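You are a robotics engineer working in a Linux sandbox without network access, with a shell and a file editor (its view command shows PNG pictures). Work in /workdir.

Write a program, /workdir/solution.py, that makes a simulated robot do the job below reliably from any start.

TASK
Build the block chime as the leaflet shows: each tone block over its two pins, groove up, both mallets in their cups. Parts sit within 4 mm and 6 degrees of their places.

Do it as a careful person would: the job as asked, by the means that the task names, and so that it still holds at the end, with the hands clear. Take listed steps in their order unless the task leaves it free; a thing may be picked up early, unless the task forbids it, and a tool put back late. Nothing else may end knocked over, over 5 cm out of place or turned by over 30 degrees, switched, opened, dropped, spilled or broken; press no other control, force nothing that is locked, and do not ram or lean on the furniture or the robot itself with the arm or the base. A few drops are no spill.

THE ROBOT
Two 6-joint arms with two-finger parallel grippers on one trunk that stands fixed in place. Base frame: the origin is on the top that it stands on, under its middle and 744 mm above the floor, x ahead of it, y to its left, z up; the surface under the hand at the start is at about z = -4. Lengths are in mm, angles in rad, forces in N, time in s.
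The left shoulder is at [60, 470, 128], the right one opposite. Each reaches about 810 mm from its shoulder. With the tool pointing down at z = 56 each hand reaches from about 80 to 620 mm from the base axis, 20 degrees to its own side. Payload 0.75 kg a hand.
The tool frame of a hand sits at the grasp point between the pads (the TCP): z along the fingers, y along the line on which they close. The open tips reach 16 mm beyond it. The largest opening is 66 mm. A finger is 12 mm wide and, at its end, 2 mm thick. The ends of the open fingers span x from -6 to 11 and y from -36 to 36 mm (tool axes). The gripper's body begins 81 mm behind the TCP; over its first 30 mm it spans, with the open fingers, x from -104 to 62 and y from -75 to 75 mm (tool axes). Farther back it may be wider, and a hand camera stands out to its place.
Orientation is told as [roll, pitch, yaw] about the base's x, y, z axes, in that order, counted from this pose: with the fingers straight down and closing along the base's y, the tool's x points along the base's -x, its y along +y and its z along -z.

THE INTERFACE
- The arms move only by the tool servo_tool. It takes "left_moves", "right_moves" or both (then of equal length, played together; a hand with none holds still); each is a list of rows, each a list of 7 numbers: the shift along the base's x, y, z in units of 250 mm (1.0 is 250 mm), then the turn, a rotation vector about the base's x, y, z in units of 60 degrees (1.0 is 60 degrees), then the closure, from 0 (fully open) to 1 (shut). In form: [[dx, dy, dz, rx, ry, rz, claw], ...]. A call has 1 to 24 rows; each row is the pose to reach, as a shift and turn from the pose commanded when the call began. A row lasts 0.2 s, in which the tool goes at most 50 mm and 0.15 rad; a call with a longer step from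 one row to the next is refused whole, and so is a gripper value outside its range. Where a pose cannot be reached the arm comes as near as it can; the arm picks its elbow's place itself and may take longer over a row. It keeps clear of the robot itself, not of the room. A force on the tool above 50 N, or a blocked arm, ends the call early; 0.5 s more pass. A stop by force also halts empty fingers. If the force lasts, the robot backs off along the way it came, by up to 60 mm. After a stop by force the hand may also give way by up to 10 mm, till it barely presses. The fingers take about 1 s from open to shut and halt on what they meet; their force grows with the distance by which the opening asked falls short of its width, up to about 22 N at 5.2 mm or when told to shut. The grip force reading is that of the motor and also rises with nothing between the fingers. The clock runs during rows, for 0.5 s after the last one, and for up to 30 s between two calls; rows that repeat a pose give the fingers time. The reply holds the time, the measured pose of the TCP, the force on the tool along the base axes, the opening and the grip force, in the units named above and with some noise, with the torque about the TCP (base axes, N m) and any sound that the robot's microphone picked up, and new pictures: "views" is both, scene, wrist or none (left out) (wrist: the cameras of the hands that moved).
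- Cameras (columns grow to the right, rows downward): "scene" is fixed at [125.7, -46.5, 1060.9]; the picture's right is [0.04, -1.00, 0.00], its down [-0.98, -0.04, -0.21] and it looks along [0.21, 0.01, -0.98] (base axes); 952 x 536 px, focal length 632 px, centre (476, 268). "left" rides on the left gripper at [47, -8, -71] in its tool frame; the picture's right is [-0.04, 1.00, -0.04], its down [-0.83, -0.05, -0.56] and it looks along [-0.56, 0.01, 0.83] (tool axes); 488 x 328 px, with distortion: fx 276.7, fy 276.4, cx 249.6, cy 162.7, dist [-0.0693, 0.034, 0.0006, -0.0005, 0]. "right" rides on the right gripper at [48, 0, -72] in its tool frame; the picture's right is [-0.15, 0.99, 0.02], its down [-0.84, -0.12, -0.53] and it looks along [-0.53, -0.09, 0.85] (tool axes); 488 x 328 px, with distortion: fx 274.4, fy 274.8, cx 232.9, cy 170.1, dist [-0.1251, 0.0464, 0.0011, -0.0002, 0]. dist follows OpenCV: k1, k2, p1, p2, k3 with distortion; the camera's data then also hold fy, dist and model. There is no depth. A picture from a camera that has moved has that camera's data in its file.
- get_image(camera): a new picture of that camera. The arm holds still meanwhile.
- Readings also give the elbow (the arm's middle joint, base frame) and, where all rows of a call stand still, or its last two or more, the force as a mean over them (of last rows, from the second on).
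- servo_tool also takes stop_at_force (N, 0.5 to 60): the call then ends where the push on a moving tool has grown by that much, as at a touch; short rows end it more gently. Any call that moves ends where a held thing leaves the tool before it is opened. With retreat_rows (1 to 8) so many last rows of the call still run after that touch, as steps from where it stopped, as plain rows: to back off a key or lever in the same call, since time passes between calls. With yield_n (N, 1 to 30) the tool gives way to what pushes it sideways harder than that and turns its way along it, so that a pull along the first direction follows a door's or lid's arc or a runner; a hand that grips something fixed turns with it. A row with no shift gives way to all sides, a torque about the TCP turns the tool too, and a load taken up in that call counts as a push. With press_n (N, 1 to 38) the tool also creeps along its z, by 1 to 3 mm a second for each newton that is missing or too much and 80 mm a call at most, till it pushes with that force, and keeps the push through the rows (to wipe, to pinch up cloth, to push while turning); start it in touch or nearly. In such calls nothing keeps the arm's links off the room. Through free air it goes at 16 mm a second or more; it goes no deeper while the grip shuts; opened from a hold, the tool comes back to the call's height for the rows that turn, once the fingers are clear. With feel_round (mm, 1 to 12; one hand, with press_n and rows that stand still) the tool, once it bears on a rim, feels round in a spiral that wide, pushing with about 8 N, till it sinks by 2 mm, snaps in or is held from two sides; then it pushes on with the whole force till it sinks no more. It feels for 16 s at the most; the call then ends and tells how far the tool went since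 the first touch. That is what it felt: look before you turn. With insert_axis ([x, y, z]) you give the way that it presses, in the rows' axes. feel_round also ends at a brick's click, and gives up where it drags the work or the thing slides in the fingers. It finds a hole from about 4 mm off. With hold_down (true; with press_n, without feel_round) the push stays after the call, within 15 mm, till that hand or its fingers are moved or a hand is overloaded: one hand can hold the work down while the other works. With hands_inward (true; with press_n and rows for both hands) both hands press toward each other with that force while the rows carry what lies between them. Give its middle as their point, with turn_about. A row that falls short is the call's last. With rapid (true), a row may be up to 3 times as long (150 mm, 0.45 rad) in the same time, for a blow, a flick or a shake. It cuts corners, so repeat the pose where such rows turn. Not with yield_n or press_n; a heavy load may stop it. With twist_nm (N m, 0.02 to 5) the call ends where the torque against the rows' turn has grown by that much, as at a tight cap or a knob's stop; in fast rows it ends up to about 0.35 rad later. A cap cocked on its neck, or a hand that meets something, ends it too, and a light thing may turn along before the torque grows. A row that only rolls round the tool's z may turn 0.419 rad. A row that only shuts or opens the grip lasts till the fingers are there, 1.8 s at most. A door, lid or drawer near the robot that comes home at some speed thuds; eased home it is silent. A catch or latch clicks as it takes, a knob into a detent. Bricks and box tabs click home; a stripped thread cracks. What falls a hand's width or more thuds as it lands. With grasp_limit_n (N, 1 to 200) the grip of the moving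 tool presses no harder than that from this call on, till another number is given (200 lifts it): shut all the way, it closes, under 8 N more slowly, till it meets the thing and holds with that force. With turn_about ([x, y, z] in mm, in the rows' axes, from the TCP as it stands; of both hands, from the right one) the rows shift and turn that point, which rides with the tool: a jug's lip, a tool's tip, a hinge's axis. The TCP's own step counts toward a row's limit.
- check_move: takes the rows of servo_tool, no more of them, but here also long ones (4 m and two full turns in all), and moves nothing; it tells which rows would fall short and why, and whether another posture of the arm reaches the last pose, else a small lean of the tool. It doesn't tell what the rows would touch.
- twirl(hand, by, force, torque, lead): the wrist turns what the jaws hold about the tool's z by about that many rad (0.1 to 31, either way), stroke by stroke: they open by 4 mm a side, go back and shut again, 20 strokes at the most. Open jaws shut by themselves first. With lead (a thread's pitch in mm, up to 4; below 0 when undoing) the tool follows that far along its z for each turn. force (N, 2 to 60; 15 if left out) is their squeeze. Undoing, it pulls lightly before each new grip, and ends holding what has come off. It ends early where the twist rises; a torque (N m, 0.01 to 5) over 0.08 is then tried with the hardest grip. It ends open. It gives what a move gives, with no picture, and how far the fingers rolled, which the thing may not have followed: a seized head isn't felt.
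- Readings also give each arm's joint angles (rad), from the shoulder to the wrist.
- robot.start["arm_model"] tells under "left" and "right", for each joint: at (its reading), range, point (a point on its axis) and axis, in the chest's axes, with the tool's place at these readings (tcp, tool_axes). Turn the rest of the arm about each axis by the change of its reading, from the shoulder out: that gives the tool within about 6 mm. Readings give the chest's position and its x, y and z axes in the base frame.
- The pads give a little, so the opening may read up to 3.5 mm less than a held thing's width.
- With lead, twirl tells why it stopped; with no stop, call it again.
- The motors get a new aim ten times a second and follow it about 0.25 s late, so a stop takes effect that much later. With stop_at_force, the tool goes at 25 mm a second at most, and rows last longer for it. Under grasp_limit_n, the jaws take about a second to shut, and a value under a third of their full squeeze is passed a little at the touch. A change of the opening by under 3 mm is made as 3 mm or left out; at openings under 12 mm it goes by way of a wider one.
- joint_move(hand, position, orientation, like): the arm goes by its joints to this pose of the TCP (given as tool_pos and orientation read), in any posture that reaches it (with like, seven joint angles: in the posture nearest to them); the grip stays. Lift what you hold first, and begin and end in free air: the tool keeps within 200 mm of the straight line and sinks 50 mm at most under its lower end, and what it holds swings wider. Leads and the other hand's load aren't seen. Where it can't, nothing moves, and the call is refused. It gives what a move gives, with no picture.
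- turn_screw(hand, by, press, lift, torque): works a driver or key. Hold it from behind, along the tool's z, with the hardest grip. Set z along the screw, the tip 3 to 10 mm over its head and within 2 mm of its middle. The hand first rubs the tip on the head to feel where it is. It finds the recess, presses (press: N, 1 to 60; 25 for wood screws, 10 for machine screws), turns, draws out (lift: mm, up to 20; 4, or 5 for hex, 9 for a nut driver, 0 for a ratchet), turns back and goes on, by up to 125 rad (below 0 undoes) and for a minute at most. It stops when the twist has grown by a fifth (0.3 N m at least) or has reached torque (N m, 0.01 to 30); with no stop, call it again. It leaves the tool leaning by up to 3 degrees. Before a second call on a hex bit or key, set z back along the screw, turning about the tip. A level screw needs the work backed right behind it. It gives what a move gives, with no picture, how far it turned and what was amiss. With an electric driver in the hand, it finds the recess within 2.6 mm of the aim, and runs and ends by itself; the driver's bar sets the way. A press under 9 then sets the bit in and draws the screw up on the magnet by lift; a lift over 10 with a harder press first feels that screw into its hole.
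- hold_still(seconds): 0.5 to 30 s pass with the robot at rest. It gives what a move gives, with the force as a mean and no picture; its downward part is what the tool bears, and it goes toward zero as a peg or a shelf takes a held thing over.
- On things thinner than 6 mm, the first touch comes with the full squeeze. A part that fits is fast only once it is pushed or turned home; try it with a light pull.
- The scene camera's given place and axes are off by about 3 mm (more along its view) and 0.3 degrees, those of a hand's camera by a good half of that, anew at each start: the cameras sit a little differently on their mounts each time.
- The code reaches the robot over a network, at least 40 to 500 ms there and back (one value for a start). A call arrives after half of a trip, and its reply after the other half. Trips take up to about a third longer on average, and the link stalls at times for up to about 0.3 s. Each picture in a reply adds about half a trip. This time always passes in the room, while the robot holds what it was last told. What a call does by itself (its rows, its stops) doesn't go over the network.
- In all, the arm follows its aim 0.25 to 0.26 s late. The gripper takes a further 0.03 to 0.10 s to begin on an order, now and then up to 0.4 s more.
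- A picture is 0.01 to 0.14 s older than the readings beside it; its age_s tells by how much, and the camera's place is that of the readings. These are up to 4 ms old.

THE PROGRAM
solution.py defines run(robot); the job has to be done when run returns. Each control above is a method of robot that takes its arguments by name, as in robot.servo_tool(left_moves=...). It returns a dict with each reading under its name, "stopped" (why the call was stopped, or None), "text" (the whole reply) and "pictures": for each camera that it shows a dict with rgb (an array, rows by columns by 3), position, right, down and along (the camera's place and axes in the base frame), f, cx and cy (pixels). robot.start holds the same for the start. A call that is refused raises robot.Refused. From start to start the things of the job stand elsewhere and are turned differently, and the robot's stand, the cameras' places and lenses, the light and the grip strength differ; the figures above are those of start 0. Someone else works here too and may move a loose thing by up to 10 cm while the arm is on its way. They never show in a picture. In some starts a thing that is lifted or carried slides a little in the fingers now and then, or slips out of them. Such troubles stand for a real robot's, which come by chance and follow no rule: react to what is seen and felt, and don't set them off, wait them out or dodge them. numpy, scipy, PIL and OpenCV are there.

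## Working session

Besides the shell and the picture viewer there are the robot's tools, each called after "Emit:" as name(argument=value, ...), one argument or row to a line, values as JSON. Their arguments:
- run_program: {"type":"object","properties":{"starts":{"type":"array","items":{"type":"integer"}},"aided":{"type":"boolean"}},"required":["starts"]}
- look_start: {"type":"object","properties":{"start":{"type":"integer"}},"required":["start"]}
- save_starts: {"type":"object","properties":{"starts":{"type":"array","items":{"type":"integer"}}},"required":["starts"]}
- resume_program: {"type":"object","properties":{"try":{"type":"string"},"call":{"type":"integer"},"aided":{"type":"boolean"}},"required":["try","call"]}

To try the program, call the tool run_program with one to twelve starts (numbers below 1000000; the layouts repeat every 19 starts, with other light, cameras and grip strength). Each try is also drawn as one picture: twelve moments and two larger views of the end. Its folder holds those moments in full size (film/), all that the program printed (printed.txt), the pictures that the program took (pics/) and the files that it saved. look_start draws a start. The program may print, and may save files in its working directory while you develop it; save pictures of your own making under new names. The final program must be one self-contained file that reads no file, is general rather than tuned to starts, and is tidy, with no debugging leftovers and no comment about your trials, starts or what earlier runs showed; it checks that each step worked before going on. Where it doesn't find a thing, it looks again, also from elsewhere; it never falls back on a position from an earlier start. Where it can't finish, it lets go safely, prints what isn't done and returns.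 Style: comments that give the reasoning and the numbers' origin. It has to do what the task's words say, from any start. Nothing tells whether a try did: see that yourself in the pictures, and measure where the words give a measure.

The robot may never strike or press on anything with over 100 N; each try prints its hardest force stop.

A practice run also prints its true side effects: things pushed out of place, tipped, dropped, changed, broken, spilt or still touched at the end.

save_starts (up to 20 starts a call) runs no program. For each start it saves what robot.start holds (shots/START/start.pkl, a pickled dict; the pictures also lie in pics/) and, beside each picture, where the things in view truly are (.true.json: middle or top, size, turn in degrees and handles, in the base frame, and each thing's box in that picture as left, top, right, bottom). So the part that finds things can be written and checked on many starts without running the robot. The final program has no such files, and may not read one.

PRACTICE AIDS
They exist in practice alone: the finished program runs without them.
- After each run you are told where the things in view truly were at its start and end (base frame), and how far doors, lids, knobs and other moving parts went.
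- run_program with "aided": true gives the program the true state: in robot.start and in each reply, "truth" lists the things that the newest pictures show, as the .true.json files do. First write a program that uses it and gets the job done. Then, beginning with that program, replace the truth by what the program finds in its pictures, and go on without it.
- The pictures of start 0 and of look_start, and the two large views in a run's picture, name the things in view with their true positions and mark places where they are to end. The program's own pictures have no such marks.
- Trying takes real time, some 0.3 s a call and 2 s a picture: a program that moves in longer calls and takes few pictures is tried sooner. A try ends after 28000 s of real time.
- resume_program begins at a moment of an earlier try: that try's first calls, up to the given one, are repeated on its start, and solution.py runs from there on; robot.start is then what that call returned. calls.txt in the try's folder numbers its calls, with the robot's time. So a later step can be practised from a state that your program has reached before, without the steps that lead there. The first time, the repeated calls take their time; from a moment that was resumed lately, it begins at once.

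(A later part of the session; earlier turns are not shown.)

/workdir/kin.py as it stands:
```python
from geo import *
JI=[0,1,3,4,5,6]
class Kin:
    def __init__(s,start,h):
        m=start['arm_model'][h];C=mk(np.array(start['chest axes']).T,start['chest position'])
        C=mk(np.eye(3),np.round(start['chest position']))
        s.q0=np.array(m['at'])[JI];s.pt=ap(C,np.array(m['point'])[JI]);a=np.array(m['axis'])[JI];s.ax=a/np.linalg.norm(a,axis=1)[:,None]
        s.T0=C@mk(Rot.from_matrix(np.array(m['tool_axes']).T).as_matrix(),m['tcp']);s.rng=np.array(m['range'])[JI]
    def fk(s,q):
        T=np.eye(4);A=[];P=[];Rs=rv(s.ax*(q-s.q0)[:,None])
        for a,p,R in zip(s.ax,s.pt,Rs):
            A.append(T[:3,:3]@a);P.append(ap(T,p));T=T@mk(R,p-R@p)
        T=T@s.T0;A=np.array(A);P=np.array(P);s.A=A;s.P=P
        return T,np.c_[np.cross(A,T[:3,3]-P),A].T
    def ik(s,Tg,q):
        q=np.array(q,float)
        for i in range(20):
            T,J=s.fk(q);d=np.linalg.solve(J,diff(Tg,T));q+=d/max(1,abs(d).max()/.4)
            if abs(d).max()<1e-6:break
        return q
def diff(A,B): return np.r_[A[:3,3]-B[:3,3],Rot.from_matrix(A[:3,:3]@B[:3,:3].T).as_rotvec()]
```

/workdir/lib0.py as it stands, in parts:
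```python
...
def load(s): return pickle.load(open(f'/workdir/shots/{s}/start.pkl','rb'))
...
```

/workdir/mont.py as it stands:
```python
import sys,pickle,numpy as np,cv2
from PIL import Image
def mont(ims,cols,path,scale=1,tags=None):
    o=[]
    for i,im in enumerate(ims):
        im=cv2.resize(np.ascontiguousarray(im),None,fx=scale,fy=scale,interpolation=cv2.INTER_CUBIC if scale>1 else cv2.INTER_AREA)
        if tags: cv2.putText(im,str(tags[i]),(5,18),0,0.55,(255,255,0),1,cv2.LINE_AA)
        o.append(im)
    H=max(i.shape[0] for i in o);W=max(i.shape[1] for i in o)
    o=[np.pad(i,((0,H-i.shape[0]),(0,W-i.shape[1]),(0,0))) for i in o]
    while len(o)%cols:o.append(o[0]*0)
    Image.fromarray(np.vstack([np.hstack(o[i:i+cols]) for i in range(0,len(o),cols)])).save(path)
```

```bash
cd /workdir && cat exp2_base.py && cat cal4.py && cat solution.py | head -120
```

```text
import numpy as np, cv2
from scipy.spatial.transform import Rotation as Rot
R0=np.diag([-1.,1.,-1.])
def rv(w): return Rot.from_rotvec(w).as_matrix()
def rz(a): return rv([0,0,a])
def mk(R,p):
    T=np.eye(4);T[:3,:3]=R;T[:3,3]=p;return T
inv=np.linalg.inv
def ap(T,P): return P@T[:3,:3].T+T[:3,3]
def toolT(l,h): return mk(Rot.from_euler('xyz',l[h+'_orientation']).as_matrix()@R0,l[h+'_tool_pos'])
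def camT(p):
    return mk(Rot.from_matrix(np.array([p['right'],p['down'],p['along']]).T).as_matrix(),p['position'])
D=dict(bl=82.5,bstep=5,bw=13.1,bh=17.5,bhole=15,bhr=3.5,gend=24.7,gw=6.15,
       rl=117.9,rw=10.05,rh=20,fr=7.75,fh=2.1,pr=2.35,ph=43,pitch=40.31,rhr=4.65,rhx=80.62,
       u0=-149.7,u1=149.7,v0=91.6,v1=61.8,th=14.8,d0u=-95,d0v=65,d1u=65,d1v=45,dr=3.8,dh=29,dtr=3,cu=131,cv=30,cr=11,chr=4.25,ch=43.5)
MAT=dict(top=(215,180,120),side=(130,110,70),table=(100,135,145),board=(120,78,48),boardside=(40,26,18),felt=(45,90,55),
         brass=(140,100,20),hole=(60,45,28),dowel=(165,140,85),cuptop=(160,125,30),cupside=(85,50,8),dark=(20,12,6),groove=(85,65,45))
MI={k:i for i,k in enumerate(MAT)}
LOGM=np.log(np.array(list(MAT.values()),float)+10)
class M:
    def __init__(s): s.P=[];s.T=[];s.N=[];s.m=[];s.sol=[];s.tag=[]
    def add(s,P,T,N,a,b,tag):
        P=np.array(P,float);s.P.append(P);s.T.append(np.broadcast_to(T,P.shape));s.N.append(np.broadcast_to(N,P.shape));s.m.append(np.tile([MI[a],MI[b]],(len(P),1)));s.tag+=[tag]*len(P)
    def line(s,A,B,N,a,b,n,tag):
        A=np.array(A,float);B=np.array(B,float);t=(np.arange(n)+1)/(n+1)
        s.add(A+t[:,None]*(B-A),(B-A)/np.linalg.norm(B-A),np.array(N,float),a,b,tag)
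    def circ(s,c,r,a,b,n,tag,a0=0,a1=2*np.pi):
        t=a0+(np.arange(n)+.5)/n*(a1-a0);N=np.c_[np.cos(t),np.sin(t),0*t]
        s.add(np.array(c)+r*N,np.c_[-np.sin(t),np.cos(t),0*t],N,a,b,tag)
    def sil(s,eye,c,r,z0,z1,a,b,n,tag):
        d=eye[:2]-c;t=np.arctan2(d[1],d[0]);o=np.arccos(min(1,r/np.hypot(*d)))
        for k in(-1,1):
            N=np.array([np.cos(t+k*o),np.sin(t+k*o),0]);q=np.array(c)+r*N[:2]
            s.line([*q,z0],[*q,z1],N,a,b,n,tag)
    def prism(s,eye,poly,h,top,side,ns,tag,trim=0):
        poly=np.array(poly,float);pl=[[0,0,1,h],[0,0,-1,0]]
        for i in range(len(poly)):
            A,B=poly[i],poly[(i+1)%len(poly)];t=(B-A)/np.linalg.norm(B-A);N=np.array([t[1],-t[0],0])
            pl.append([*N,N[:2]@A]);A=A+trim*t;B=B-trim*t
            front=(eye[:2]-A)@N[:2]>0
            s.line([*A,h],[*B,h],N,top,side if front else 'table',ns[i%2],tag+('F' if front else 'B'))
            s.line([*A,0],[*B,0],N,side,'table',ns[i%2],tag+'bot')
        s.sol.append((np.array(pl),top,side))
    def cyl(s,c,r,z0,z1,top,side):
        t=np.arange(12)*np.pi/6;N=np.c_[np.cos(t),np.sin(t),0*t]
        s.sol.append((np.vstack([[[0,0,1,z1],[0,0,-1,-z0]],np.c_[N,N[:,:2]@np.array(c)+r*.98]]),top,side))
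    def done(s):
        s.P,s.T,s.N,s.m=[np.vstack(x) for x in(s.P,s.T,s.N,s.m)];s.tag=np.array(s.tag);return s
def rect(a,b): return [(-a,-b),(a,-b),(a,b),(-a,b)]
def model(kind,eye,D=D):
    m=M();g=type('g',(),D)
    if kind=='base':
        m.prism(eye,[(g.u0,-g.v0),(g.u1,-g.v1),(g.u1,g.v1),(g.u0,g.v0)],g.th,'board','boardside',(40,22),'board',12)
        for k in(-1,1):
            for c in((g.d0u,k*g.d0v),(g.d1u,k*g.d1v)):
                t=np.arctan2(eye[1]-c[1],eye[0]-c[0])
                m.sil(eye,c,g.dr,g.th,g.dh-4,'dowel','board',3,'dsil');m.cyl(c,g.dr,g.th,g.dh-4,'dowel','dowel');m.cyl(c,g.dtr,g.th,g.dh,'dowel','dowel')
                m.circ([*c,g.dh],g.dtr,'dowel','board',3,'dtop',t+2.3,t+2*np.pi-2.3)
                m.circ([*c,g.th],g.dr,'dowel','board',4,'dbot',t-1.4,t+1.4)
            c=(g.cu,k*g.cv);m.cyl(c,g.cr,g.th,g.ch,'cuptop','cupside')
            m.circ([*c,g.ch],g.cr,'cuptop','cupside',16,'cup');m.circ([*c,g.ch],g.chr,'dark','cuptop',12,'cuphole')
    elif kind=='rail':
        m.prism(eye,rect(g.rl,g.rw),g.rh,'top','side',(36,4),'rail')
        for i in range(6):
            c=((i-2.5)*g.pitch,0);t=np.arctan2(eye[1]-c[1],eye[0]-c[0])
            m.circ([*c,g.rh],g.fr,'felt','top',7,'feltF',t-1.57,t+1.57);m.circ([*c,g.rh+g.fh],g.fr,'felt','top',7,'feltB',t+1.57,t+4.71)
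            m.cyl(c,g.fr,g.rh,g.rh+g.fh,'felt','felt');m.cyl(c,g.pr,g.rh,g.ph-1.5,'brass','brass')
            m.sil(eye,c,g.pr,g.rh+g.fh,g.ph-2,'brass','felt',4,'pin')
            m.circ([*c,g.ph],1.5,'brass','top',1,'pintop',t+3,t+2*np.pi-3)
        for k in(-1,1): m.circ([k*g.rhx,0,g.rh],g.rhr,'hole','top',12,'rhole')
    else:
        a=g.bl-g.bstep*kind
        m.prism(eye,rect(a,g.bw),g.bh,'top','side',(24,5),'blk')
        for k in(-1,1):
            m.circ([k*(a-g.bhole),0,g.bh],g.bhr,'hole','top',12,'bhole');e=a-g.gend
            m.line([-e,k*g.gw,g.bh],[e,k*g.gw,g.bh],[0,k,0],'groove','top',16,'gside')
            m.line([k*e,-g.gw,g.bh],[k*e,g.gw,g.bh],[k,0,0],'groove','top',3,'gend')
    return m.done()
def cast(sol,eye,dirs):
    "distance along dirs (in units of dirs) and material"
    best=np.full(len(dirs),np.inf);mat=np.full(len(dirs),MI['table'])
    for pl,top,side in sol:
        den=dirs@pl[:,:3].T;num=pl[:,3]-pl[:,:3]@eye
        den=np.where(abs(den)<1e-9,1e-9,den);t=num/den
        tin=np.where(den<0,t,-np.inf);k=tin.argmax(1);tin=tin.max(1);tout=np.where(den>0,t,np.inf).min(1)
        hit=(tin<tout)&(tin>0)&(tin<best);best[hit]=tin[hit];mat[hit]=np.where(k[hit]==0,MI[top],MI[side])
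    return best,mat
class Pic:
    def __init__(s,p,hand):
        s.rgb=p['rgb'];s.im=p['rgb'].astype(np.float32);s.T=camT(p);s.Tr=s.T.copy()
        s.f=np.array([p['f'],p.get('fy',p['f'])]);s.c=np.array([p['cx'],p['cy']])-0.5;s.dist=np.array(p.get('dist',np.zeros(5)),float)
        s.K=np.array([[s.f[0],0,s.c[0]],[0,s.f[1],s.c[1]],[0,0,1]])
        b=cv2.GaussianBlur(s.im,(0,0),1.2);mx=b.max(2);mn=b.min(2)
        dark=((mx<80)&(mx-mn<16)).astype(np.uint8)
        dark=cv2.morphologyEx(dark,cv2.MORPH_OPEN,np.ones((7,7),np.uint8))
        n,lab,st,_=cv2.connectedComponentsWithStats(dark)
        s.mask=cv2.dilate(np.isin(lab,[i for i in range(1,n) if st[i,4]>3000]).astype(np.uint8),np.ones((11,11),np.uint8))>0
    def proj(s,X):
        x=X[:,:2]/np.maximum(X[:,2:],1e-3);r2=np.minimum((x**2).sum(1),2);k1,k2,p1,p2,_=s.dist
        u,v=x.T;k=1+k1*r2+k2*r2*r2
        return np.c_[u*k+2*p1*u*v+p2*(r2+2*u*u),v*k+p1*(r2+2*v*v)+2*p2*u*v]*s.f+s.c
    def ray(s,px):
        x=cv2.undistortPointsIter(px.reshape(-1,1,2).astype(float),s.K,s.dist,None,None,(3,20,1e-4)).reshape(-1,2);return np.c_[x,np.ones(len(x))]
def measure(pic,objs,sc,R,D=D,which=None):
    "objs: list of (kind,T). returns per object dict"
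    ms=[];H,W=pic.mask.shape
    for kind,T in objs:
        Tco=inv(pic.T)@T;eye=inv(Tco)[:3,3]/sc;ms.append((model(kind,eye,D),Tco,eye))
    def hit(dirs):
        best=np.full(len(dirs),np.inf);mat=np.full(len(dirs),MI['table'])
        for m,Tco,eye in ms:
            t,k=cast(m.sol,eye,dirs@Tco[:3,:3]/sc);u=t<best;best[u]=t[u];mat[u]=k[u]
        return best,mat
    out=[]
    for j,(m,Tco,eye) in enumerate(ms):
        if which is not None and j not in which: continue
        X=ap(Tco,m.P*sc);px=pic.proj(X)
        idx=np.flatnonzero((X[:,2]>20)&(px[:,0]>3)&(px[:,0]<W-4)&(px[:,1]>3)&(px[:,1]<H-4))
        idx=idx[~pic.mask[px[idx,1].round().astype(int),px[idx,0].round().astype(int)]]
        if len(idx)<3: continue
        t,_=hit(X[idx]);idx=idx[(1-t)*np.linalg.norm(X[idx],axis=1)<1.0]
        if len(idx)<3: continue
        X=X[idx];px=px[idx]
        tg=pic.proj(X+0.1*m.T[idx]@Tco[:3,:3].T)-px;tg/=np.linalg.norm(tg,axis=1)[:,None]+1e-12
        n=np.c_[tg[:,1],-tg[:,0]];n*=np.sign(((pic.proj(X+0.1*m.N[idx]@Tco[:3,:3].T)-px)*n).sum(1))[:,None]
        mats=[hit(pic.ray(px+o*n))[1] for o in(-2.0,-.7,.7,2.0)]
        painted=np.isin(m.m[idx,0],[MI['hole'],MI['dark'],MI['groove']])
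        a=np.where(painted,m.m[idx,0],mats[1]);b=mats[2]
        ok=(mats[0]==mats[1])&(mats[2]==mats[3])&(a!=b)&(~painted|((mats[1]==m.m[idx,1])&(mats[2]==m.m[idx,1])))
        d=LOGM[b]-LOGM[a];w=d-0.75*d.mean(1,keepdims=True);w/=(w*d).sum(1,keepdims=True)+1e-9
        off=np.arange(-R-3,R+3.01,.5);prof=0
        for o in(-.8,0,.8):
            q=(px[:,None]+off[None,:,None]*n[:,None]+o*tg[:,None]).astype(np.float32)
            prof=prof+cv2.remap(pic.im,q[...,0],q[...,1],cv2.INTER_LINEAR,borderMode=cv2.BORDER_REPLICATE)/3
        lp=np.log(prof+10);resp=((lp[:,6:]-lp[:,:-6])*w[:,None]).sum(2)
        g=np.linalg.norm(prof[:,5:-1]+prof[:,4:-2]-prof[:,2:-4]-prof[:,1:-5],axis=2)/2;o=off[3:-3]
        q=(px[:,None]+o[None,:,None]*n[:,None]).round().astype(int);blocked=pic.mask[q[...,1].clip(0,H-1),q[...,0].clip(0,W-1)]
        peak=(g>=np.roll(g,1,1))&(g>np.roll(g,-1,1))&(abs(o)<=R)&(g>10)&(resp>0.25)&~blocked
        score=np.where(peak,np.minimum(resp,.8)*(1-.5*abs(o)/R),0);k=score.argmax(1);r=np.arange(len(k));found=ok&(score[r,k]>0)
        k=k.clip(2,len(o)-3);g0,g1,g2=g[r,k-2],g[r,k],g[r,k+2]
        sh=o[k]+np.clip(.5*(g0-g2)/np.minimum(g0-2*g1+g2,-1e-6),-.5,.5)
        q=px+sh[:,None]*n;r0=pic.ray(q);pl=np.cross(r0,pic.ray(q+tg)-r0);pl*=pic.f[0]/np.linalg.norm(pl[:,:2],axis=1)[:,None]
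        pl*=np.sign((pl[:,:2]*n).sum(1))[:,None]
        out.append(dict(j=j,idx=idx[found],P=m.P[idx[found]],pl=pl[found],q=q[found],px=px[ok],eye=eye,n=ok.sum(),tag=m.tag[idx[found]],sh=sh[found]))
    return out
def resid(e,Tco,sc):
    X=ap(Tco,e['P']*sc);return (X*e['pl']).sum(1)/X[:,2],X
def fitcam(pic,objs,sc,Rs=(25,16,10,6,4,3),D=D,sig=(8,.08),T0=None):
    T0=pic.T.copy() if T0 is None else T0
    for R in Rs:
        es=measure(pic,objs,sc,R,D)
        if not es: return [],None
        for it in range(6):
            rs=[];Js=[]
            for e in es:
                r,X=resid(e,inv(pic.T)@objs[e['j']][1],sc);g=e['pl']/X[:,2:];rs.append(r);Js.append(np.c_[-g,-np.cross(X,g)])
            r=np.concatenate(rs);J=np.vstack(Js);c=max(.5,R/2/1.35**it);w=1/(1+(r/c)**2)**2/c**2/4
            E=inv(T0)@pic.T;x=np.r_[E[:3,3],Rot.from_matrix(E[:3,:3]).as_rotvec()];Pi=1/np.repeat(sig,3)**2
            Hh=J.T@(J*w[:,None]);dx=-np.linalg.solve(Hh+np.diag(Pi),J.T@(w*r)+Pi*x)
            pic.T=pic.T@mk(rv(dx[3:]),dx[:3])
    pic.q=((abs(r)<1).sum(),sum(e['n'] for e in es),np.median(abs(r)) if len(r) else 9);pic.H=Hh
    return es,r
def draw(pic,es,k=2):
    im=cv2.resize(pic.rgb,None,fx=k,fy=k,interpolation=cv2.INTER_CUBIC)
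    for e in es:
        for p in e['px']: cv2.circle(im,tuple((((p+.5)*k-.5)*16).astype(int)),20,(255,0,0),-1,cv2.LINE_AA,4)
        for p in e['q']: cv2.circle(im,tuple((((p+.5)*k-.5)*16).astype(int)),12,(0,255,0),-1,cv2.LINE_AA,4)
    return im
COL=['red','orange','yellow','green','blue','purple']
def objs_from_truth(tr):
    o=[]
    for t in tr:
        n=t['name'];k='base' if n=='chime base' else 'rail' if n=='pinned rail' else COL.index(n.split()[0]) if 'tone block' in n else None
        if k is None: continue
        T=mk(rz(np.radians(t['yaw'])),[*t['centre'][:2],t['foot_top_z'][0]])
        if not any(kk==k and np.linalg.norm(TT[:3,3]-T[:3,3])<5 for kk,TT in o): o.append((k,T))
    return o
JI=[0,1,3,4,5,6]
class Kin:
    def __init__(s,start,h):
        m=start['arm_model'][h];C=mk(np.array(start['chest axes']).T,start['chest position'])
        C=mk(np.eye(3),np.round(start['chest position']))
        s.q0=np.array(m['at'])[JI];s.pt=ap(C,np.array(m['point'])[JI]);a=np.array(m['axis'])[JI];s.ax=a/np.linalg.norm(a,axis=1)[:,None]
        s.T0=C@mk(Rot.from_matrix(np.array(m['tool_axes']).T).as_matrix(),m['tcp']);s.rng=np.array(m['range'])[JI]
    def fk(s,q):
        T=np.eye(4);A=[];P=[];Rs=rv(s.ax*(q-s.q0)[:,None])
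        for a,p,R in zip(s.ax,s.pt,Rs):
            A.append(T[:3,:3]@a);P.append(ap(T,p));T=T@mk(R,p-R@p)
        T=T@s.T0;A=np.array(A);P=np.array(P);s.A=A;s.P=P
        return T,np.c_[np.cross(A,T[:3,3]-P),A].T
    def ik(s,Tg,q):
        q=np.array(q,float)
        for i in range(20):
            T,J=s.fk(q);d=np.linalg.solve(J,diff(Tg,T));q+=d/max(1,abs(d).max()/.4)
            if abs(d).max()<1e-6:break
        return q
def diff(A,B): return np.r_[A[:3,3]-B[:3,3],Rot.from_matrix(A[:3,:3]@B[:3,:3].T).as_rotvec()]
import pickle
LOG=[];PICS=[]
class Arm:
    def __init__(s,robot,h):
        s.r=robot;s.h=h;s.K=Kin(robot.start,h);s.cmd=toolT(robot.start,h);s.qc=s.K.ik(s.cmd,s.K.q0);s.claw=0.
    def send(s,Ts,tag='',**kw):
        for i in range(0,len(Ts),24):
            rows=[[*(diff(T,s.cmd)/np.repeat([250,np.pi/3],3)).tolist(),s.claw] for T in Ts[i:i+24]]
            l=s.r.servo_tool(**{s.h+'_moves':rows},**kw);s.cmd=Ts[i:i+24][-1]
            if l['stopped']: print('STOP',l['stopped'])
        s.l=l;s.qc=s.K.ik(s.cmd,np.array(l[s.h+'_joint angles'])[JI])
        LOG.append(dict(h=s.h,tag=tag,cmd=s.cmd,qc=s.qc,l={k:v for k,v in l.items() if k!='pictures'}))
    def go(s,T,tag='go'):
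        d=diff(T,s.cmd);n=int(max(1,np.ceil(np.linalg.norm(d[:3])/35),np.ceil(np.linalg.norm(d[3:])/.13)))
        s.send([mk(rv(d[3:]*t)@s.cmd[:3,:3],s.cmd[:3,3]+d[:3]*t) for t in np.arange(1,n+1)/n],tag)
def P(p,yaw=0,pitch=0,roll=0): return mk(Rot.from_euler('xyz',np.radians([roll,pitch,yaw])).as_matrix()@R0,p)
from kin import *; from mont import *
np.set_printoptions(precision=2,suppress=True,linewidth=200)
def skew(v): return np.array([[0,-v[2],v[1]],[v[2],0,-v[0]],[-v[1],v[0],0]])
deg=np.pi/180
for s in (5,13,17):
    pics,objs,sc=pickle.load(open(f'v/calb{s}.pkl','rb'))
    st=pickle.load(open(f'shots/{s}/start.pkl','rb'));K=Kin(st,'right')
    X=inv(K.T0)@camT(st['pictures']['right'])
    data=[]
    for p in pics:
        q=np.array(p.l['right_joint angles'])[JI];Tr=p.Tr@inv(X);Tt=p.T@inv(X)
        q=K.ik(Tr,q);_,J=K.fk(q);y=diff(Tt,Tr)
        G=np.zeros((6,6));G[:3,:3]=G[3:,3:]=p.T[:3,:3];G[:3,3:]=-skew(Tt[:3,3]-p.T[:3,3])@p.T[:3,:3]
        C=G@inv(p.H*8+1e-6*np.eye(6))@G.T+np.diag([.15**2]*3+[(.05*deg)**2]*3)
        Z=np.zeros((3,3));R=Tr[:3,:3];pp=Tr[:3,3]-[350,-200,100]
        Jp=J*deg*np.array([1,1,1,0,0,0])[:,None];Jw=J*deg-Jp
        ms=[(K.P[2],1.5,2),((K.P[2]+K.P[4])/2,.8,3),((K.P[4]+Tr[:3,3])/2,.9,6)]
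        tau=np.array([sum(m*9.81e-3*np.cross(c-K.P[i],[0,0,-1])@K.A[i] for c,m,n in ms if i<n) for i in range(6)])
        F=dict(world=np.c_[np.vstack([np.eye(3),Z]),np.r_[np.cross([0,0,1],pp),0,0,1]*deg,np.r_[pp,0,0,0]*.01],
          joint=J*deg,jrot=Jw,jpos=Jp,toolp=np.vstack([R,Z]),toolr=np.vstack([Z,R*deg]),sag=(J*deg*tau)[:,[1,2,3,4]],sagr=(Jw*tau)[:,[1,2,3,4]])
        data.append((y,C,F))
    for names in (['world','joint'],['world','joint','toolp','toolr'],['world','joint','toolp','toolr','sag'],['world','jrot','toolp','toolr'],['world','jrot','jpos','toolp','toolr'],['world','jrot','jpos','toolp','toolr','sag']):
        sg=np.concatenate([np.full(data[0][2][n].shape[1],dict(toolr=.3,toolp=20,world=5).get(n,3)) for n in names]);sg[3]=.3
        H=np.diag(1/sg**2);b=0
        for y,C,F in data:
            A=np.hstack([F[n] for n in names]);H=H+A.T@inv(C)@A;b=b+A.T@inv(C)@y
        x=np.linalg.solve(H,b);r=np.array([y-np.hstack([F[n] for n in names])@x for y,C,F in data])
        chi=np.array([a@inv(d[1])@a for a,d in zip(r,data)]);r[:,3:]/=deg
        print(s,names,'mad',np.median(abs(r),0)*1.48,'chi',np.median(chi).round(1))
        if len(names)>=5 or names[1:3]==['joint','toolp']:
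            k=0
            for n in names: m=data[0][2][n].shape[1];print('     ',n,x[k:k+m],end='');k+=m
            print()
import numpy as np, cv2
from scipy.spatial.transform import Rotation as Rot
R0=np.diag([-1.,1.,-1.])
def rv(w): return Rot.from_rotvec(w).as_matrix()
def rz(a): return rv([0,0,a])
def mk(R,p):
    T=np.eye(4);T[:3,:3]=R;T[:3,3]=p;return T
inv=np.linalg.inv
def ap(T,P): return P@T[:3,:3].T+T[:3,3]
def toolT(l,h): return mk(Rot.from_euler('xyz',l[h+'_orientation']).as_matrix()@R0,l[h+'_tool_pos'])
def camT(p):
    return mk(Rot.from_matrix(np.array([p['right'],p['down'],p['along']]).T).as_matrix(),p['position'])
D=dict(bl=82.5,bstep=5,bw=13.1,bh=17.5,bhole=15,bhr=3.5,gend=24.7,gw=6.15,
       rl=117.9,rw=10.05,rh=20,fr=7.75,fh=2.1,pr=2.35,ph=43,pitch=40.31,rhr=4.65,rhx=80.62,
       u0=-149.7,u1=149.7,v0=91.6,v1=61.8,th=14.8,d0u=-95,d0v=65,d1u=65,d1v=45,dr=3.8,dh=29,dtr=3,cu=131,cv=30,cr=11,chr=4.25,ch=43.5)
MAT=dict(top=(215,180,120),side=(130,110,70),table=(100,135,145),board=(120,78,48),boardside=(40,26,18),felt=(45,90,55),
         brass=(140,100,20),hole=(60,45,28),dowel=(165,140,85),cuptop=(160,125,30),cupside=(85,50,8),dark=(20,12,6),groove=(85,65,45))
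MI={k:i for i,k in enumerate(MAT)}
LOGM=np.log(np.array(list(MAT.values()),float)+10)
class M:
    def __init__(s): s.P=[];s.T=[];s.N=[];s.m=[];s.sol=[];s.tag=[]
    def add(s,P,T,N,a,b,tag):
        P=np.array(P,float);s.P.append(P);s.T.append(np.broadcast_to(T,P.shape));s.N.append(np.broadcast_to(N,P.shape));s.m.append(np.tile([MI[a],MI[b]],(len(P),1)));s.tag+=[tag]*len(P)
    def line(s,A,B,N,a,b,n,tag):
        A=np.array(A,float);B=np.array(B,float);t=(np.arange(n)+1)/(n+1)
        s.add(A+t[:,None]*(B-A),(B-A)/np.linalg.norm(B-A),np.array(N,float),a,b,tag)
    def circ(s,c,r,a,b,n,tag,a0=0,a1=2*np.pi):
        t=a0+(np.arange(n)+.5)/n*(a1-a0);N=np.c_[np.cos(t),np.sin(t),0*t]
        s.add(np.array(c)+r*N,np.c_[-np.sin(t),np.cos(t),0*t],N,a,b,tag)
    def sil(s,eye,c,r,z0,z1,a,b,n,tag):
        d=eye[:2]-c;t=np.arctan2(d[1],d[0]);o=np.arccos(min(1,r/np.hypot(*d)))
        for k in(-1,1):
            N=np.array([np.cos(t+k*o),np.sin(t+k*o),0]);q=np.array(c)+r*N[:2]
            s.line([*q,z0],[*q,z1],N,a,b,n,tag)
    def prism(s,eye,poly,h,top,side,ns,tag,trim=0):
        poly=np.array(poly,float);pl=[[0,0,1,h],[0,0,-1,0]]
        for i in range(len(poly)):
            A,B=poly[i],poly[(i+1)%len(poly)];t=(B-A)/np.linalg.norm(B-A);N=np.array([t[1],-t[0],0])
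            pl.append([*N,N[:2]@A]);A=A+trim*t;B=B-trim*t
            front=(eye[:2]-A)@N[:2]>0
            s.line([*A,h],[*B,h],N,top,side if front else 'table',ns[i%2],tag+('F' if front else 'B'))
            s.line([*A,0],[*B,0],N,side,'table',ns[i%2],tag+'bot')
        s.sol.append((np.array(pl),top,side))
    def cyl(s,c,r,z0,z1,top,side):
        t=np.arange(12)*np.pi/6;N=np.c_[np.cos(t),np.sin(t),0*t]
        s.sol.append((np.vstack([[[0,0,1,z1],[0,0,-1,-z0]],np.c_[N,N[:,:2]@np.array(c)+r*.98]]),top,side))
    def done(s):
        s.P,s.T,s.N,s.m=[np.vstack(x) for x in(s.P,s.T,s.N,s.m)];s.tag=np.array(s.tag);return s
def rect(a,b): return [(-a,-b),(a,-b),(a,b),(-a,b)]
def model(kind,eye,D=D):
    m=M();g=type('g',(),D)
    if kind=='base':
        m.prism(eye,[(g.u0,-g.v0),(g.u1,-g.v1),(g.u1,g.v1),(g.u0,g.v0)],g.th,'board','boardside',(40,22),'board',12)
        for k in(-1,1):
            for c in((g.d0u,k*g.d0v),(g.d1u,k*g.d1v)):
                t=np.arctan2(eye[1]-c[1],eye[0]-c[0])
                m.sil(eye,c,g.dr,g.th,g.dh-4,'dowel','board',3,'dsil');m.cyl(c,g.dr,g.th,g.dh-4,'dowel','dowel');m.cyl(c,g.dtr,g.th,g.dh,'dowel','dowel')
                m.circ([*c,g.dh],g.dtr,'dowel','board',3,'dtop',t+2.3,t+2*np.pi-2.3)
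                m.circ([*c,g.th],g.dr,'dowel','board',4,'dbot',t-1.4,t+1.4)
            c=(g.cu,k*g.cv);m.cyl(c,g.cr,g.th,g.ch,'cuptop','cupside')
            m.circ([*c,g.ch],g.cr,'cuptop','cupside',16,'cup');m.circ([*c,g.ch],g.chr,'dark','cuptop',12,'cuphole')
    elif kind=='rail':
        m.prism(eye,rect(g.rl,g.rw),g.rh,'top','side',(36,4),'rail')
        for i in range(6):
            c=((i-2.5)*g.pitch,0);t=np.arctan2(eye[1]-c[1],eye[0]-c[0])
            m.circ([*c,g.rh],g.fr,'felt','top',7,'feltF',t-1.57,t+1.57);m.circ([*c,g.rh+g.fh],g.fr,'felt','top',7,'feltB',t+1.57,t+4.71)
            m.cyl(c,g.fr,g.rh,g.rh+g.fh,'felt','felt');m.cyl(c,g.pr,g.rh,g.ph-1.5,'brass','brass')
            m.sil(eye,c,g.pr,g.rh+g.fh,g.ph-2,'brass','felt',4,'pin')
            m.circ([*c,g.ph],1.5,'brass','top',1,'pintop',t+3,t+2*np.pi-3)
        for k in(-1,1): m.circ([k*g.rhx,0,g.rh],g.rhr,'hole','top',12,'rhole')
    else:
        a=g.bl-g.bstep*kind
        m.prism(eye,rect(a,g.bw),g.bh,'top','side',(24,5),'blk')
        for k in(-1,1):
            m.circ([k*(a-g.bhole),0,g.bh],g.bhr,'hole','top',12,'bhole');e=a-g.gend
            m.line([-e,k*g.gw,g.bh],[e,k*g.gw,g.bh],[0,k,0],'groove','top',16,'gside')
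            m.line([k*e,-g.gw,g.bh],[k*e,g.gw,g.bh],[k,0,0],'groove','top',3,'gend')
    return m.done()
def cast(sol,eye,dirs):
    "distance along dirs (in units of dirs) and material"
    best=np.full(len(dirs),np.inf);mat=np.full(len(dirs),MI['table'])
    for pl,top,side in sol:
        den=dirs@pl[:,:3].T;num=pl[:,3]-pl[:,:3]@eye
        den=np.where(abs(den)<1e-9,1e-9,den);t=num/den
        tin=np.where(den<0,t,-np.inf);k=tin.argmax(1);tin=tin.max(1);tout=np.where(den>0,t,np.inf).min(1)
        hit=(tin<tout)&(tin>0)&(tin<best);best[hit]=tin[hit];mat[hit]=np.where(k[hit]==0,MI[top],MI[side])
    return best,mat
class Pic:
    def __init__(s,p,hand):
        s.rgb=p['rgb'];s.im=p['rgb'].astype(np.float32);s.T=camT(p);s.Tr=s.T.copy()
        s.f=np.array([p['f'],p.get('fy',p['f'])]);s.c=np.array([p['cx'],p['cy']])-0.5;s.dist=np.array(p.get('dist',np.zeros(5)),float)
        s.K=np.array([[s.f[0],0,s.c[0]],[0,s.f[1],s.c[1]],[0,0,1]])
        b=cv2.GaussianBlur(s.im,(0,0),1.2);mx=b.max(2);mn=b.min(2)
        dark=((mx<80)&(mx-mn<16)).astype(np.uint8)
        dark=cv2.morphologyEx(dark,cv2.MORPH_OPEN,np.ones((7,7),np.uint8))
        n,lab,st,_=cv2.connectedComponentsWithStats(dark)
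        s.mask=cv2.dilate(np.isin(lab,[i for i in range(1,n) if st[i,4]>3000]).astype(np.uint8),np.ones((11,11),np.uint8))>0
    def proj(s,X):
        x=X[:,:2]/np.maximum(X[:,2:],1e-3);r2=np.minimum((x**2).sum(1),2);k1,k2,p1,p2,_=s.dist
        u,v=x.T;k=1+k1*r2+k2*r2*r2
        return np.c_[u*k+2*p1*u*v+p2*(r2+2*u*u),v*k+p1*(r2+2*v*v)+2*p2*u*v]*s.f+s.c
    def ray(s,px):
        x=cv2.undistortPointsIter(px.reshape(-1,1,2).astype(float),s.K,s.dist,None,None,(3,20,1e-4)).reshape(-1,2);return np.c_[x,np.ones(len(x))]
def measure(pic,objs,sc,R,D=D,which=None):
    "objs: list of (kind,T). returns per object dict"
    ms=[];H,W=pic.mask.shape
    for kind,T in objs:
        Tco=inv(pic.T)@T;eye=inv(Tco)[:3,3]/sc;ms.append((model(kind,eye,D),Tco,eye))
    def hit(dirs):
        best=np.full(len(dirs),np.inf);mat=np.full(len(dirs),MI['table'])
        for m,Tco,eye in ms:
            t,k=cast(m.sol,eye,dirs@Tco[:3,:3]/sc);u=t<best;best[u]=t[u];mat[u]=k[u]
        return best,mat
    out=[]
    for j,(m,Tco,eye) in enumerate(ms):
        if which is not None and j not in which: continue
        X=ap(Tco,m.P*sc);px=pic.proj(X)
        idx=np.flatnonzero((X[:,2]>20)&(px[:,0]>3)&(px[:,0]<W-4)&(px[:,1]>3)&(px[:,1]<H-4))
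        idx=idx[~pic.mask[px[idx,1].round().astype(int),px[idx,0].round().astype(int)]]
        if len(idx)<3: continue
```

View /workdir/start0/pics/000_scene.png

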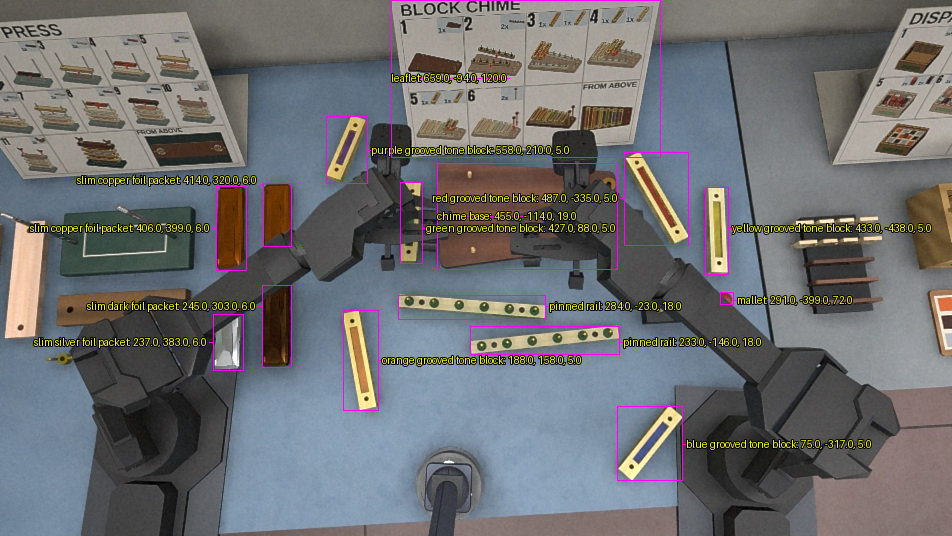

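```bash
cd /workdir && export OMP_NUM_THREADS=1 && cat > t0.py <<'E'
import pickle,numpy as np
from mont import *
L=pickle.load(open('runs/003_start5/log.pkl','rb'))
print([(i,l['tag'],l['cam']) for i,l in enumerate(L)])
L2=pickle.load(open('runs/004_start5/log.pkl','rb'))
print([(i,l['tag'],l['cam']) for i,l in enumerate(L2)])
st=pickle.load(open('shots/0/start.pkl','rb'))
print(st.keys()); print(st['arm_model'])
print({k:v for k,v in st['pictures']['right'].items() if k!='rgb'})
import json
print(json.dumps(json.load(open('shots/0/pics/000_scene.true.json'))['things'],indent=None)[:3500])
E
python t0.py
```

```text
[(0, 'base', 'right'), (1, 'cups', 'right'), (2, 'dowel', 'right'), (3, 'rail side', 'right'), (4, 'rail along', 'right'), (5, 'rail along', 'right'), (6, '', 'scene'), (7, 'rail low', 'right'), (8, 'rail held', 'right'), (9, 'rail lifted', 'right'), (10, 'rail over', 'right'), (11, '', 'scene'), (12, 'blue', 'right'), (13, 'blue', 'right'), (14, 'blue low', 'right'), (15, 'blue held', 'right'), (16, 'blue lifted', 'right'), (17, '', 'scene')]
[(0, 'start', 'start'), (1, 'park', 'scene'), (2, 'cal', 'right'), (3, 'cal', 'right'), (4, 'cal', 'right'), (5, 'park', 'scene'), (6, 'cal', 'right'), (7, 'cal', 'right'), (8, 'cal', 'right'), (9, 'cal', 'right'), (10, 'cal', 'right'), (11, 'cal', 'right'), (12, 'cal', 'right'), (13, 'cal', 'right'), (14, 'cal', 'right'), (15, 'cal', 'right'), (16, 'cal', 'right'), (17, 'cal', 'right'), (18, 'cal', 'right'), (19, 'cal', 'right'), (20, 'cal', 'right'), (21, 'cal', 'right'), (22, 'cal', 'right'), (23, 'cal', 'right'), (24, 'cal', 'right'), (25, 'cal', 'right'), (26, 'cal', 'right'), (27, 'cal', 'right'), (28, 'cal', 'right'), (29, 'hyst', 'right'), (30, 'hyst', 'right'), (31, 'hyst', 'right'), (32, 'hyst', 'right'), (33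, 'hyst', 'right'), (34, 'hyst', 'right'), (35, 'hyst', 'right'), (36, 'hyst', 'right'), (37, 'hyst', 'right'), (38, 'hyst', 'right'), (39, 'hyst', 'right'), (40, 'hyst', 'right'), (41, 'cal', 'right'), (42, 'red', 'right'), (43, 'red', 'right'), (44, 'yellow', 'right'), (45, 'yellow', 'right'), (46, 'blue', 'right'), (47, 'blue', 'right'), (48, 'mallet', 'right'), (49, 'mallet', 'right'), (50, 'mallet', 'right')]
dict_keys(['stopped', 'text', 'time_s', 'left_tool_pos', 'left_orientation', 'left_wrist_force', 'left_moment', 'left_finger_gap', 'left_grasp_force', 'left_joint angles', 'left_elbow', 'right_tool_pos', 'right_orientation', 'right_wrist_force', 'right_moment', 'right_finger_gap', 'right_grasp_force', 'right_joint angles', 'right_elbow', 'chest position', 'chest axes', 'pictures', 'arm_model'])
{'left': {'at': [0.93899, 0.45885, 0.0, 0.92747, 0.00052, 1.7743, 0.93253], 'range': [[-3.05433, 3.05433], [-1.81514, 1.22173], [0.0, 0.0], [0.03491, 3.10669], [-3.05433, 3.05433], [-1.8326, 2.19911], [-3.05433, 3.05433]], 'point': [[60.0, 470.0, -48.0], [60.0, 470.0, 0.0], [60.0, 470.0, 0.0], [170.0, 319.7, 242.6], [286.1, 161.1, 279.3], [344.2, 81.7, 297.7], [343.0, 83.3, 193.0]], 'axis': [[0.0, 0.0, -1.0], [0.8069, 0.5906, 0.0], [0.0, 0.0, 0.0], [0.8069, 0.5906, 0.0], [-0.5806, 0.7932, -0.1835], [0.807, 0.5905, -0.0005], [0.0117, -0.015, 0.9998]], 'slides': [False, False, False, False, False, False, False], 'tcp': [341.9, 84.7, 98.0], 'tool_axes': [[-0.9999, 0.0056, 0.0109], [0.0058, 0.9999, 0.0149], [-0.0109, 0.015, -0.9998]]}, 'right': {'at': [0.89047, 0.21729, 0.0, 1.11701, -0.00017, 1.82177, 0.8868], 'range': [[-3.05433, 3.05433], [-1.81514, 1.22173], [0.0, 0.0], [0.03491, 3.10669], [-3.05433, 3.05433], [-1.8326, 2.19911], [-3.05433, 3.05433]], 'point': [[60.0, -470.0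, -48.0], [60.0, -470.0, 0.0], [60.0, -470.0, 0.0], [137.3, -374.5, 280.1], [259.6, -223.4, 327.0], [320.8, -147.8, 350.4], [319.8, -149.0, 245.6]], 'axis': [[0.0, 0.0, 1.0], [-0.7773, 0.6291, 0.0], [0.0, 0.0, 0.0], [-0.7773, 0.6291, 0.0], [0.6116, 0.7557, 0.2342], [-0.7773, 0.6291, -0.0002], [-0.0091, -0.0114, -0.9999]], 'slides': [False, False, False, False, False, False, False], 'tcp': [319.0, -150.1, 150.7], 'tool_axes': [[-1.0, -0.0027, 0.0083], [-0.0028, 0.9999, -0.0114], [-0.0083, -0.0114, -0.9999]]}}
{'position': array([ 271.2, -149.4,  352.7]), 'right': array([ 0.145 ,  0.9889, -0.0304]), 'down': array([ 0.8426, -0.1073,  0.5278]), 'along': array([ 0.5187, -0.1021, -0.8488]), 'f': 274.4, 'cx': 232.9, 'cy': 170.1, 'fy': 274.8, 'dist': array([-0.1251,  0.0464,  0.0011, -0.0002,  0.    ]), 'model': 'radial', 'age_s': 0.02}
[{"name": "chime base", "centre": [455.0, -114.0, 19.0], "size": [311.0, 188.0, 46.0], "yaw": -85.0, "tilt": 0, "foot_top_z": [-4.0, 41.0], "box": [437, 163, 617, 269]}, {"name": "pinned rail", "centre": [233.0, -146.0, 18.0], "size": [245.0, 21.0, 45.0], "yaw": -82.0, "tilt": 0, "foot_top_z": [-4.0, 40.0], "box": [470, 326, 619, 354]}, {"name": "pinned rail", "centre": [284.0, -23.0, 18.0], "size": [245.0, 21.0, 45.0], "yaw": -92.0, "tilt": 0, "foot_top_z": [-4.0, 40.0], "box": [398, 295, 545, 319]}, {"name": "red grooved tone block", "centre": [487.0, -335.0, 5.0], "size": [171.0, 27.0, 19.0], "yaw": -151.0, "tilt": 0, "foot_top_z": [-4.0, 14.0], "box": [624, 152, 688, 245]}, {"name": "orange grooved tone block", "centre": [188.0, 158.0, 5.0], "size": [161.0, 27.0, 19.0], "yaw": -165.0, "tilt": 0, "foot_top_z": [-4.0, 14.0], "box": [343, 310, 378, 410]}, {"name": "yellow grooved tone block", "centre": [433.0, -438.0, 5.0], "size": [150.0, 27.0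, 19.0], "yaw": 0.0, "tilt": 0, "foot_top_z": [-4.0, 14.0], "box": [705, 187, 728, 274]}, {"name": "green grooved tone block", "centre": [427.0, 88.0, 5.0], "size": [140.0, 27.0, 19.0], "yaw": 0.0, "tilt": 0, "foot_top_z": [-4.0, 14.0], "box": [400, 182, 422, 263]}, {"name": "blue grooved tone block", "centre": [75.0, -317.0, 5.0], "size": [130.0, 27.0, 19.0], "yaw": 141.0, "tilt": 0, "foot_top_z": [-4.0, 14.0], "box": [617, 406, 682, 480]}, {"name": "purple grooved tone block", "centre": [558.0, 210.0, 5.0], "size": [119.0, 27.0, 19.0], "yaw": -17.0, "tilt": 0, "foot_top_z": [-4.0, 14.0], "box": [326, 116, 367, 183]}, {"name": "mallet", "centre": [287.0, -331.0, 72.0], "size": [23.0, 23.0, 142.0], "yaw": -84.0, "tilt": 1, "foot_top_z": [1.0, 143.0]}, {"name": "mallet", "centre": [291.0, -399.0, 72.0], "size": [23.0, 23.0, 142.0], "yaw": -84.0, "tilt": 1, "foot_top_z": [1.0, 143.0], "box": [720, 292, 733, 304]}, {"name": "slim dark foil packet", "centre": [245.0, 303.0, 6.0], "size": [145.0, 49.0, 20.0], "yaw": 6.0, "tilt": 0, "foot_top_z": [-4.0, 16.0], "box": [262, 285, 291, 367]}, {"name": "slim copper foil packet", "centre": [414.0, 320.0, 6.0], "size": [145.0, 49.0, 20.0], "yaw": 6.0, "tilt": 0, "foot_top_z": [-4.0, 16.0], "box": [263, 183, 291, 246]}, {"name": "leaflet", "centre": [659.0, -94.0, 120.0], "size": [394.0, 181.0, 249.0], "yaw": -84.0, "tilt": 0, "foot_top_z": [-4.0, 245.0], "box": [391, 0, 660, 157]}, {"name": "slim silver foil packet", "centre": [237.0, 383.0, 6.0], "size": [145.0, 49.0, 20.0], "yaw": 6.0, "tilt": 0, "foot_top_z": [-4.0, 16.0], "box": [213, 314, 243, 370]}, {"name": "slim copper foil packet", "centre": [406.0, 399.0, 6.0], "size": [145.0, 49.0, 20.0], "yaw": 6.0, "tilt": 0, "foot_top_z": [-4.0, 16.0], "box": [216, 186, 246, 270]}]
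```

```bash
cd /workdir && export OMP_NUM_THREADS=1 && cat > t0.py <<'E'
import pickle,numpy as np
from mont import *
L=pickle.load(open('runs/003_start5/log.pkl','rb'))
L2=pickle.load(open('runs/004_start5/log.pkl','rb'))
g=lambda l:l['rep']['pictures'][l['cam']]['rgb']
ims=[g(L[i]) for i in (1,7,9,10,14,16)]+[g(L2[i]) for i in (48,49,50)]
mont(ims,3,'v/m1.png',1.2)
E
python t0.py
```

```text
(no output)
```

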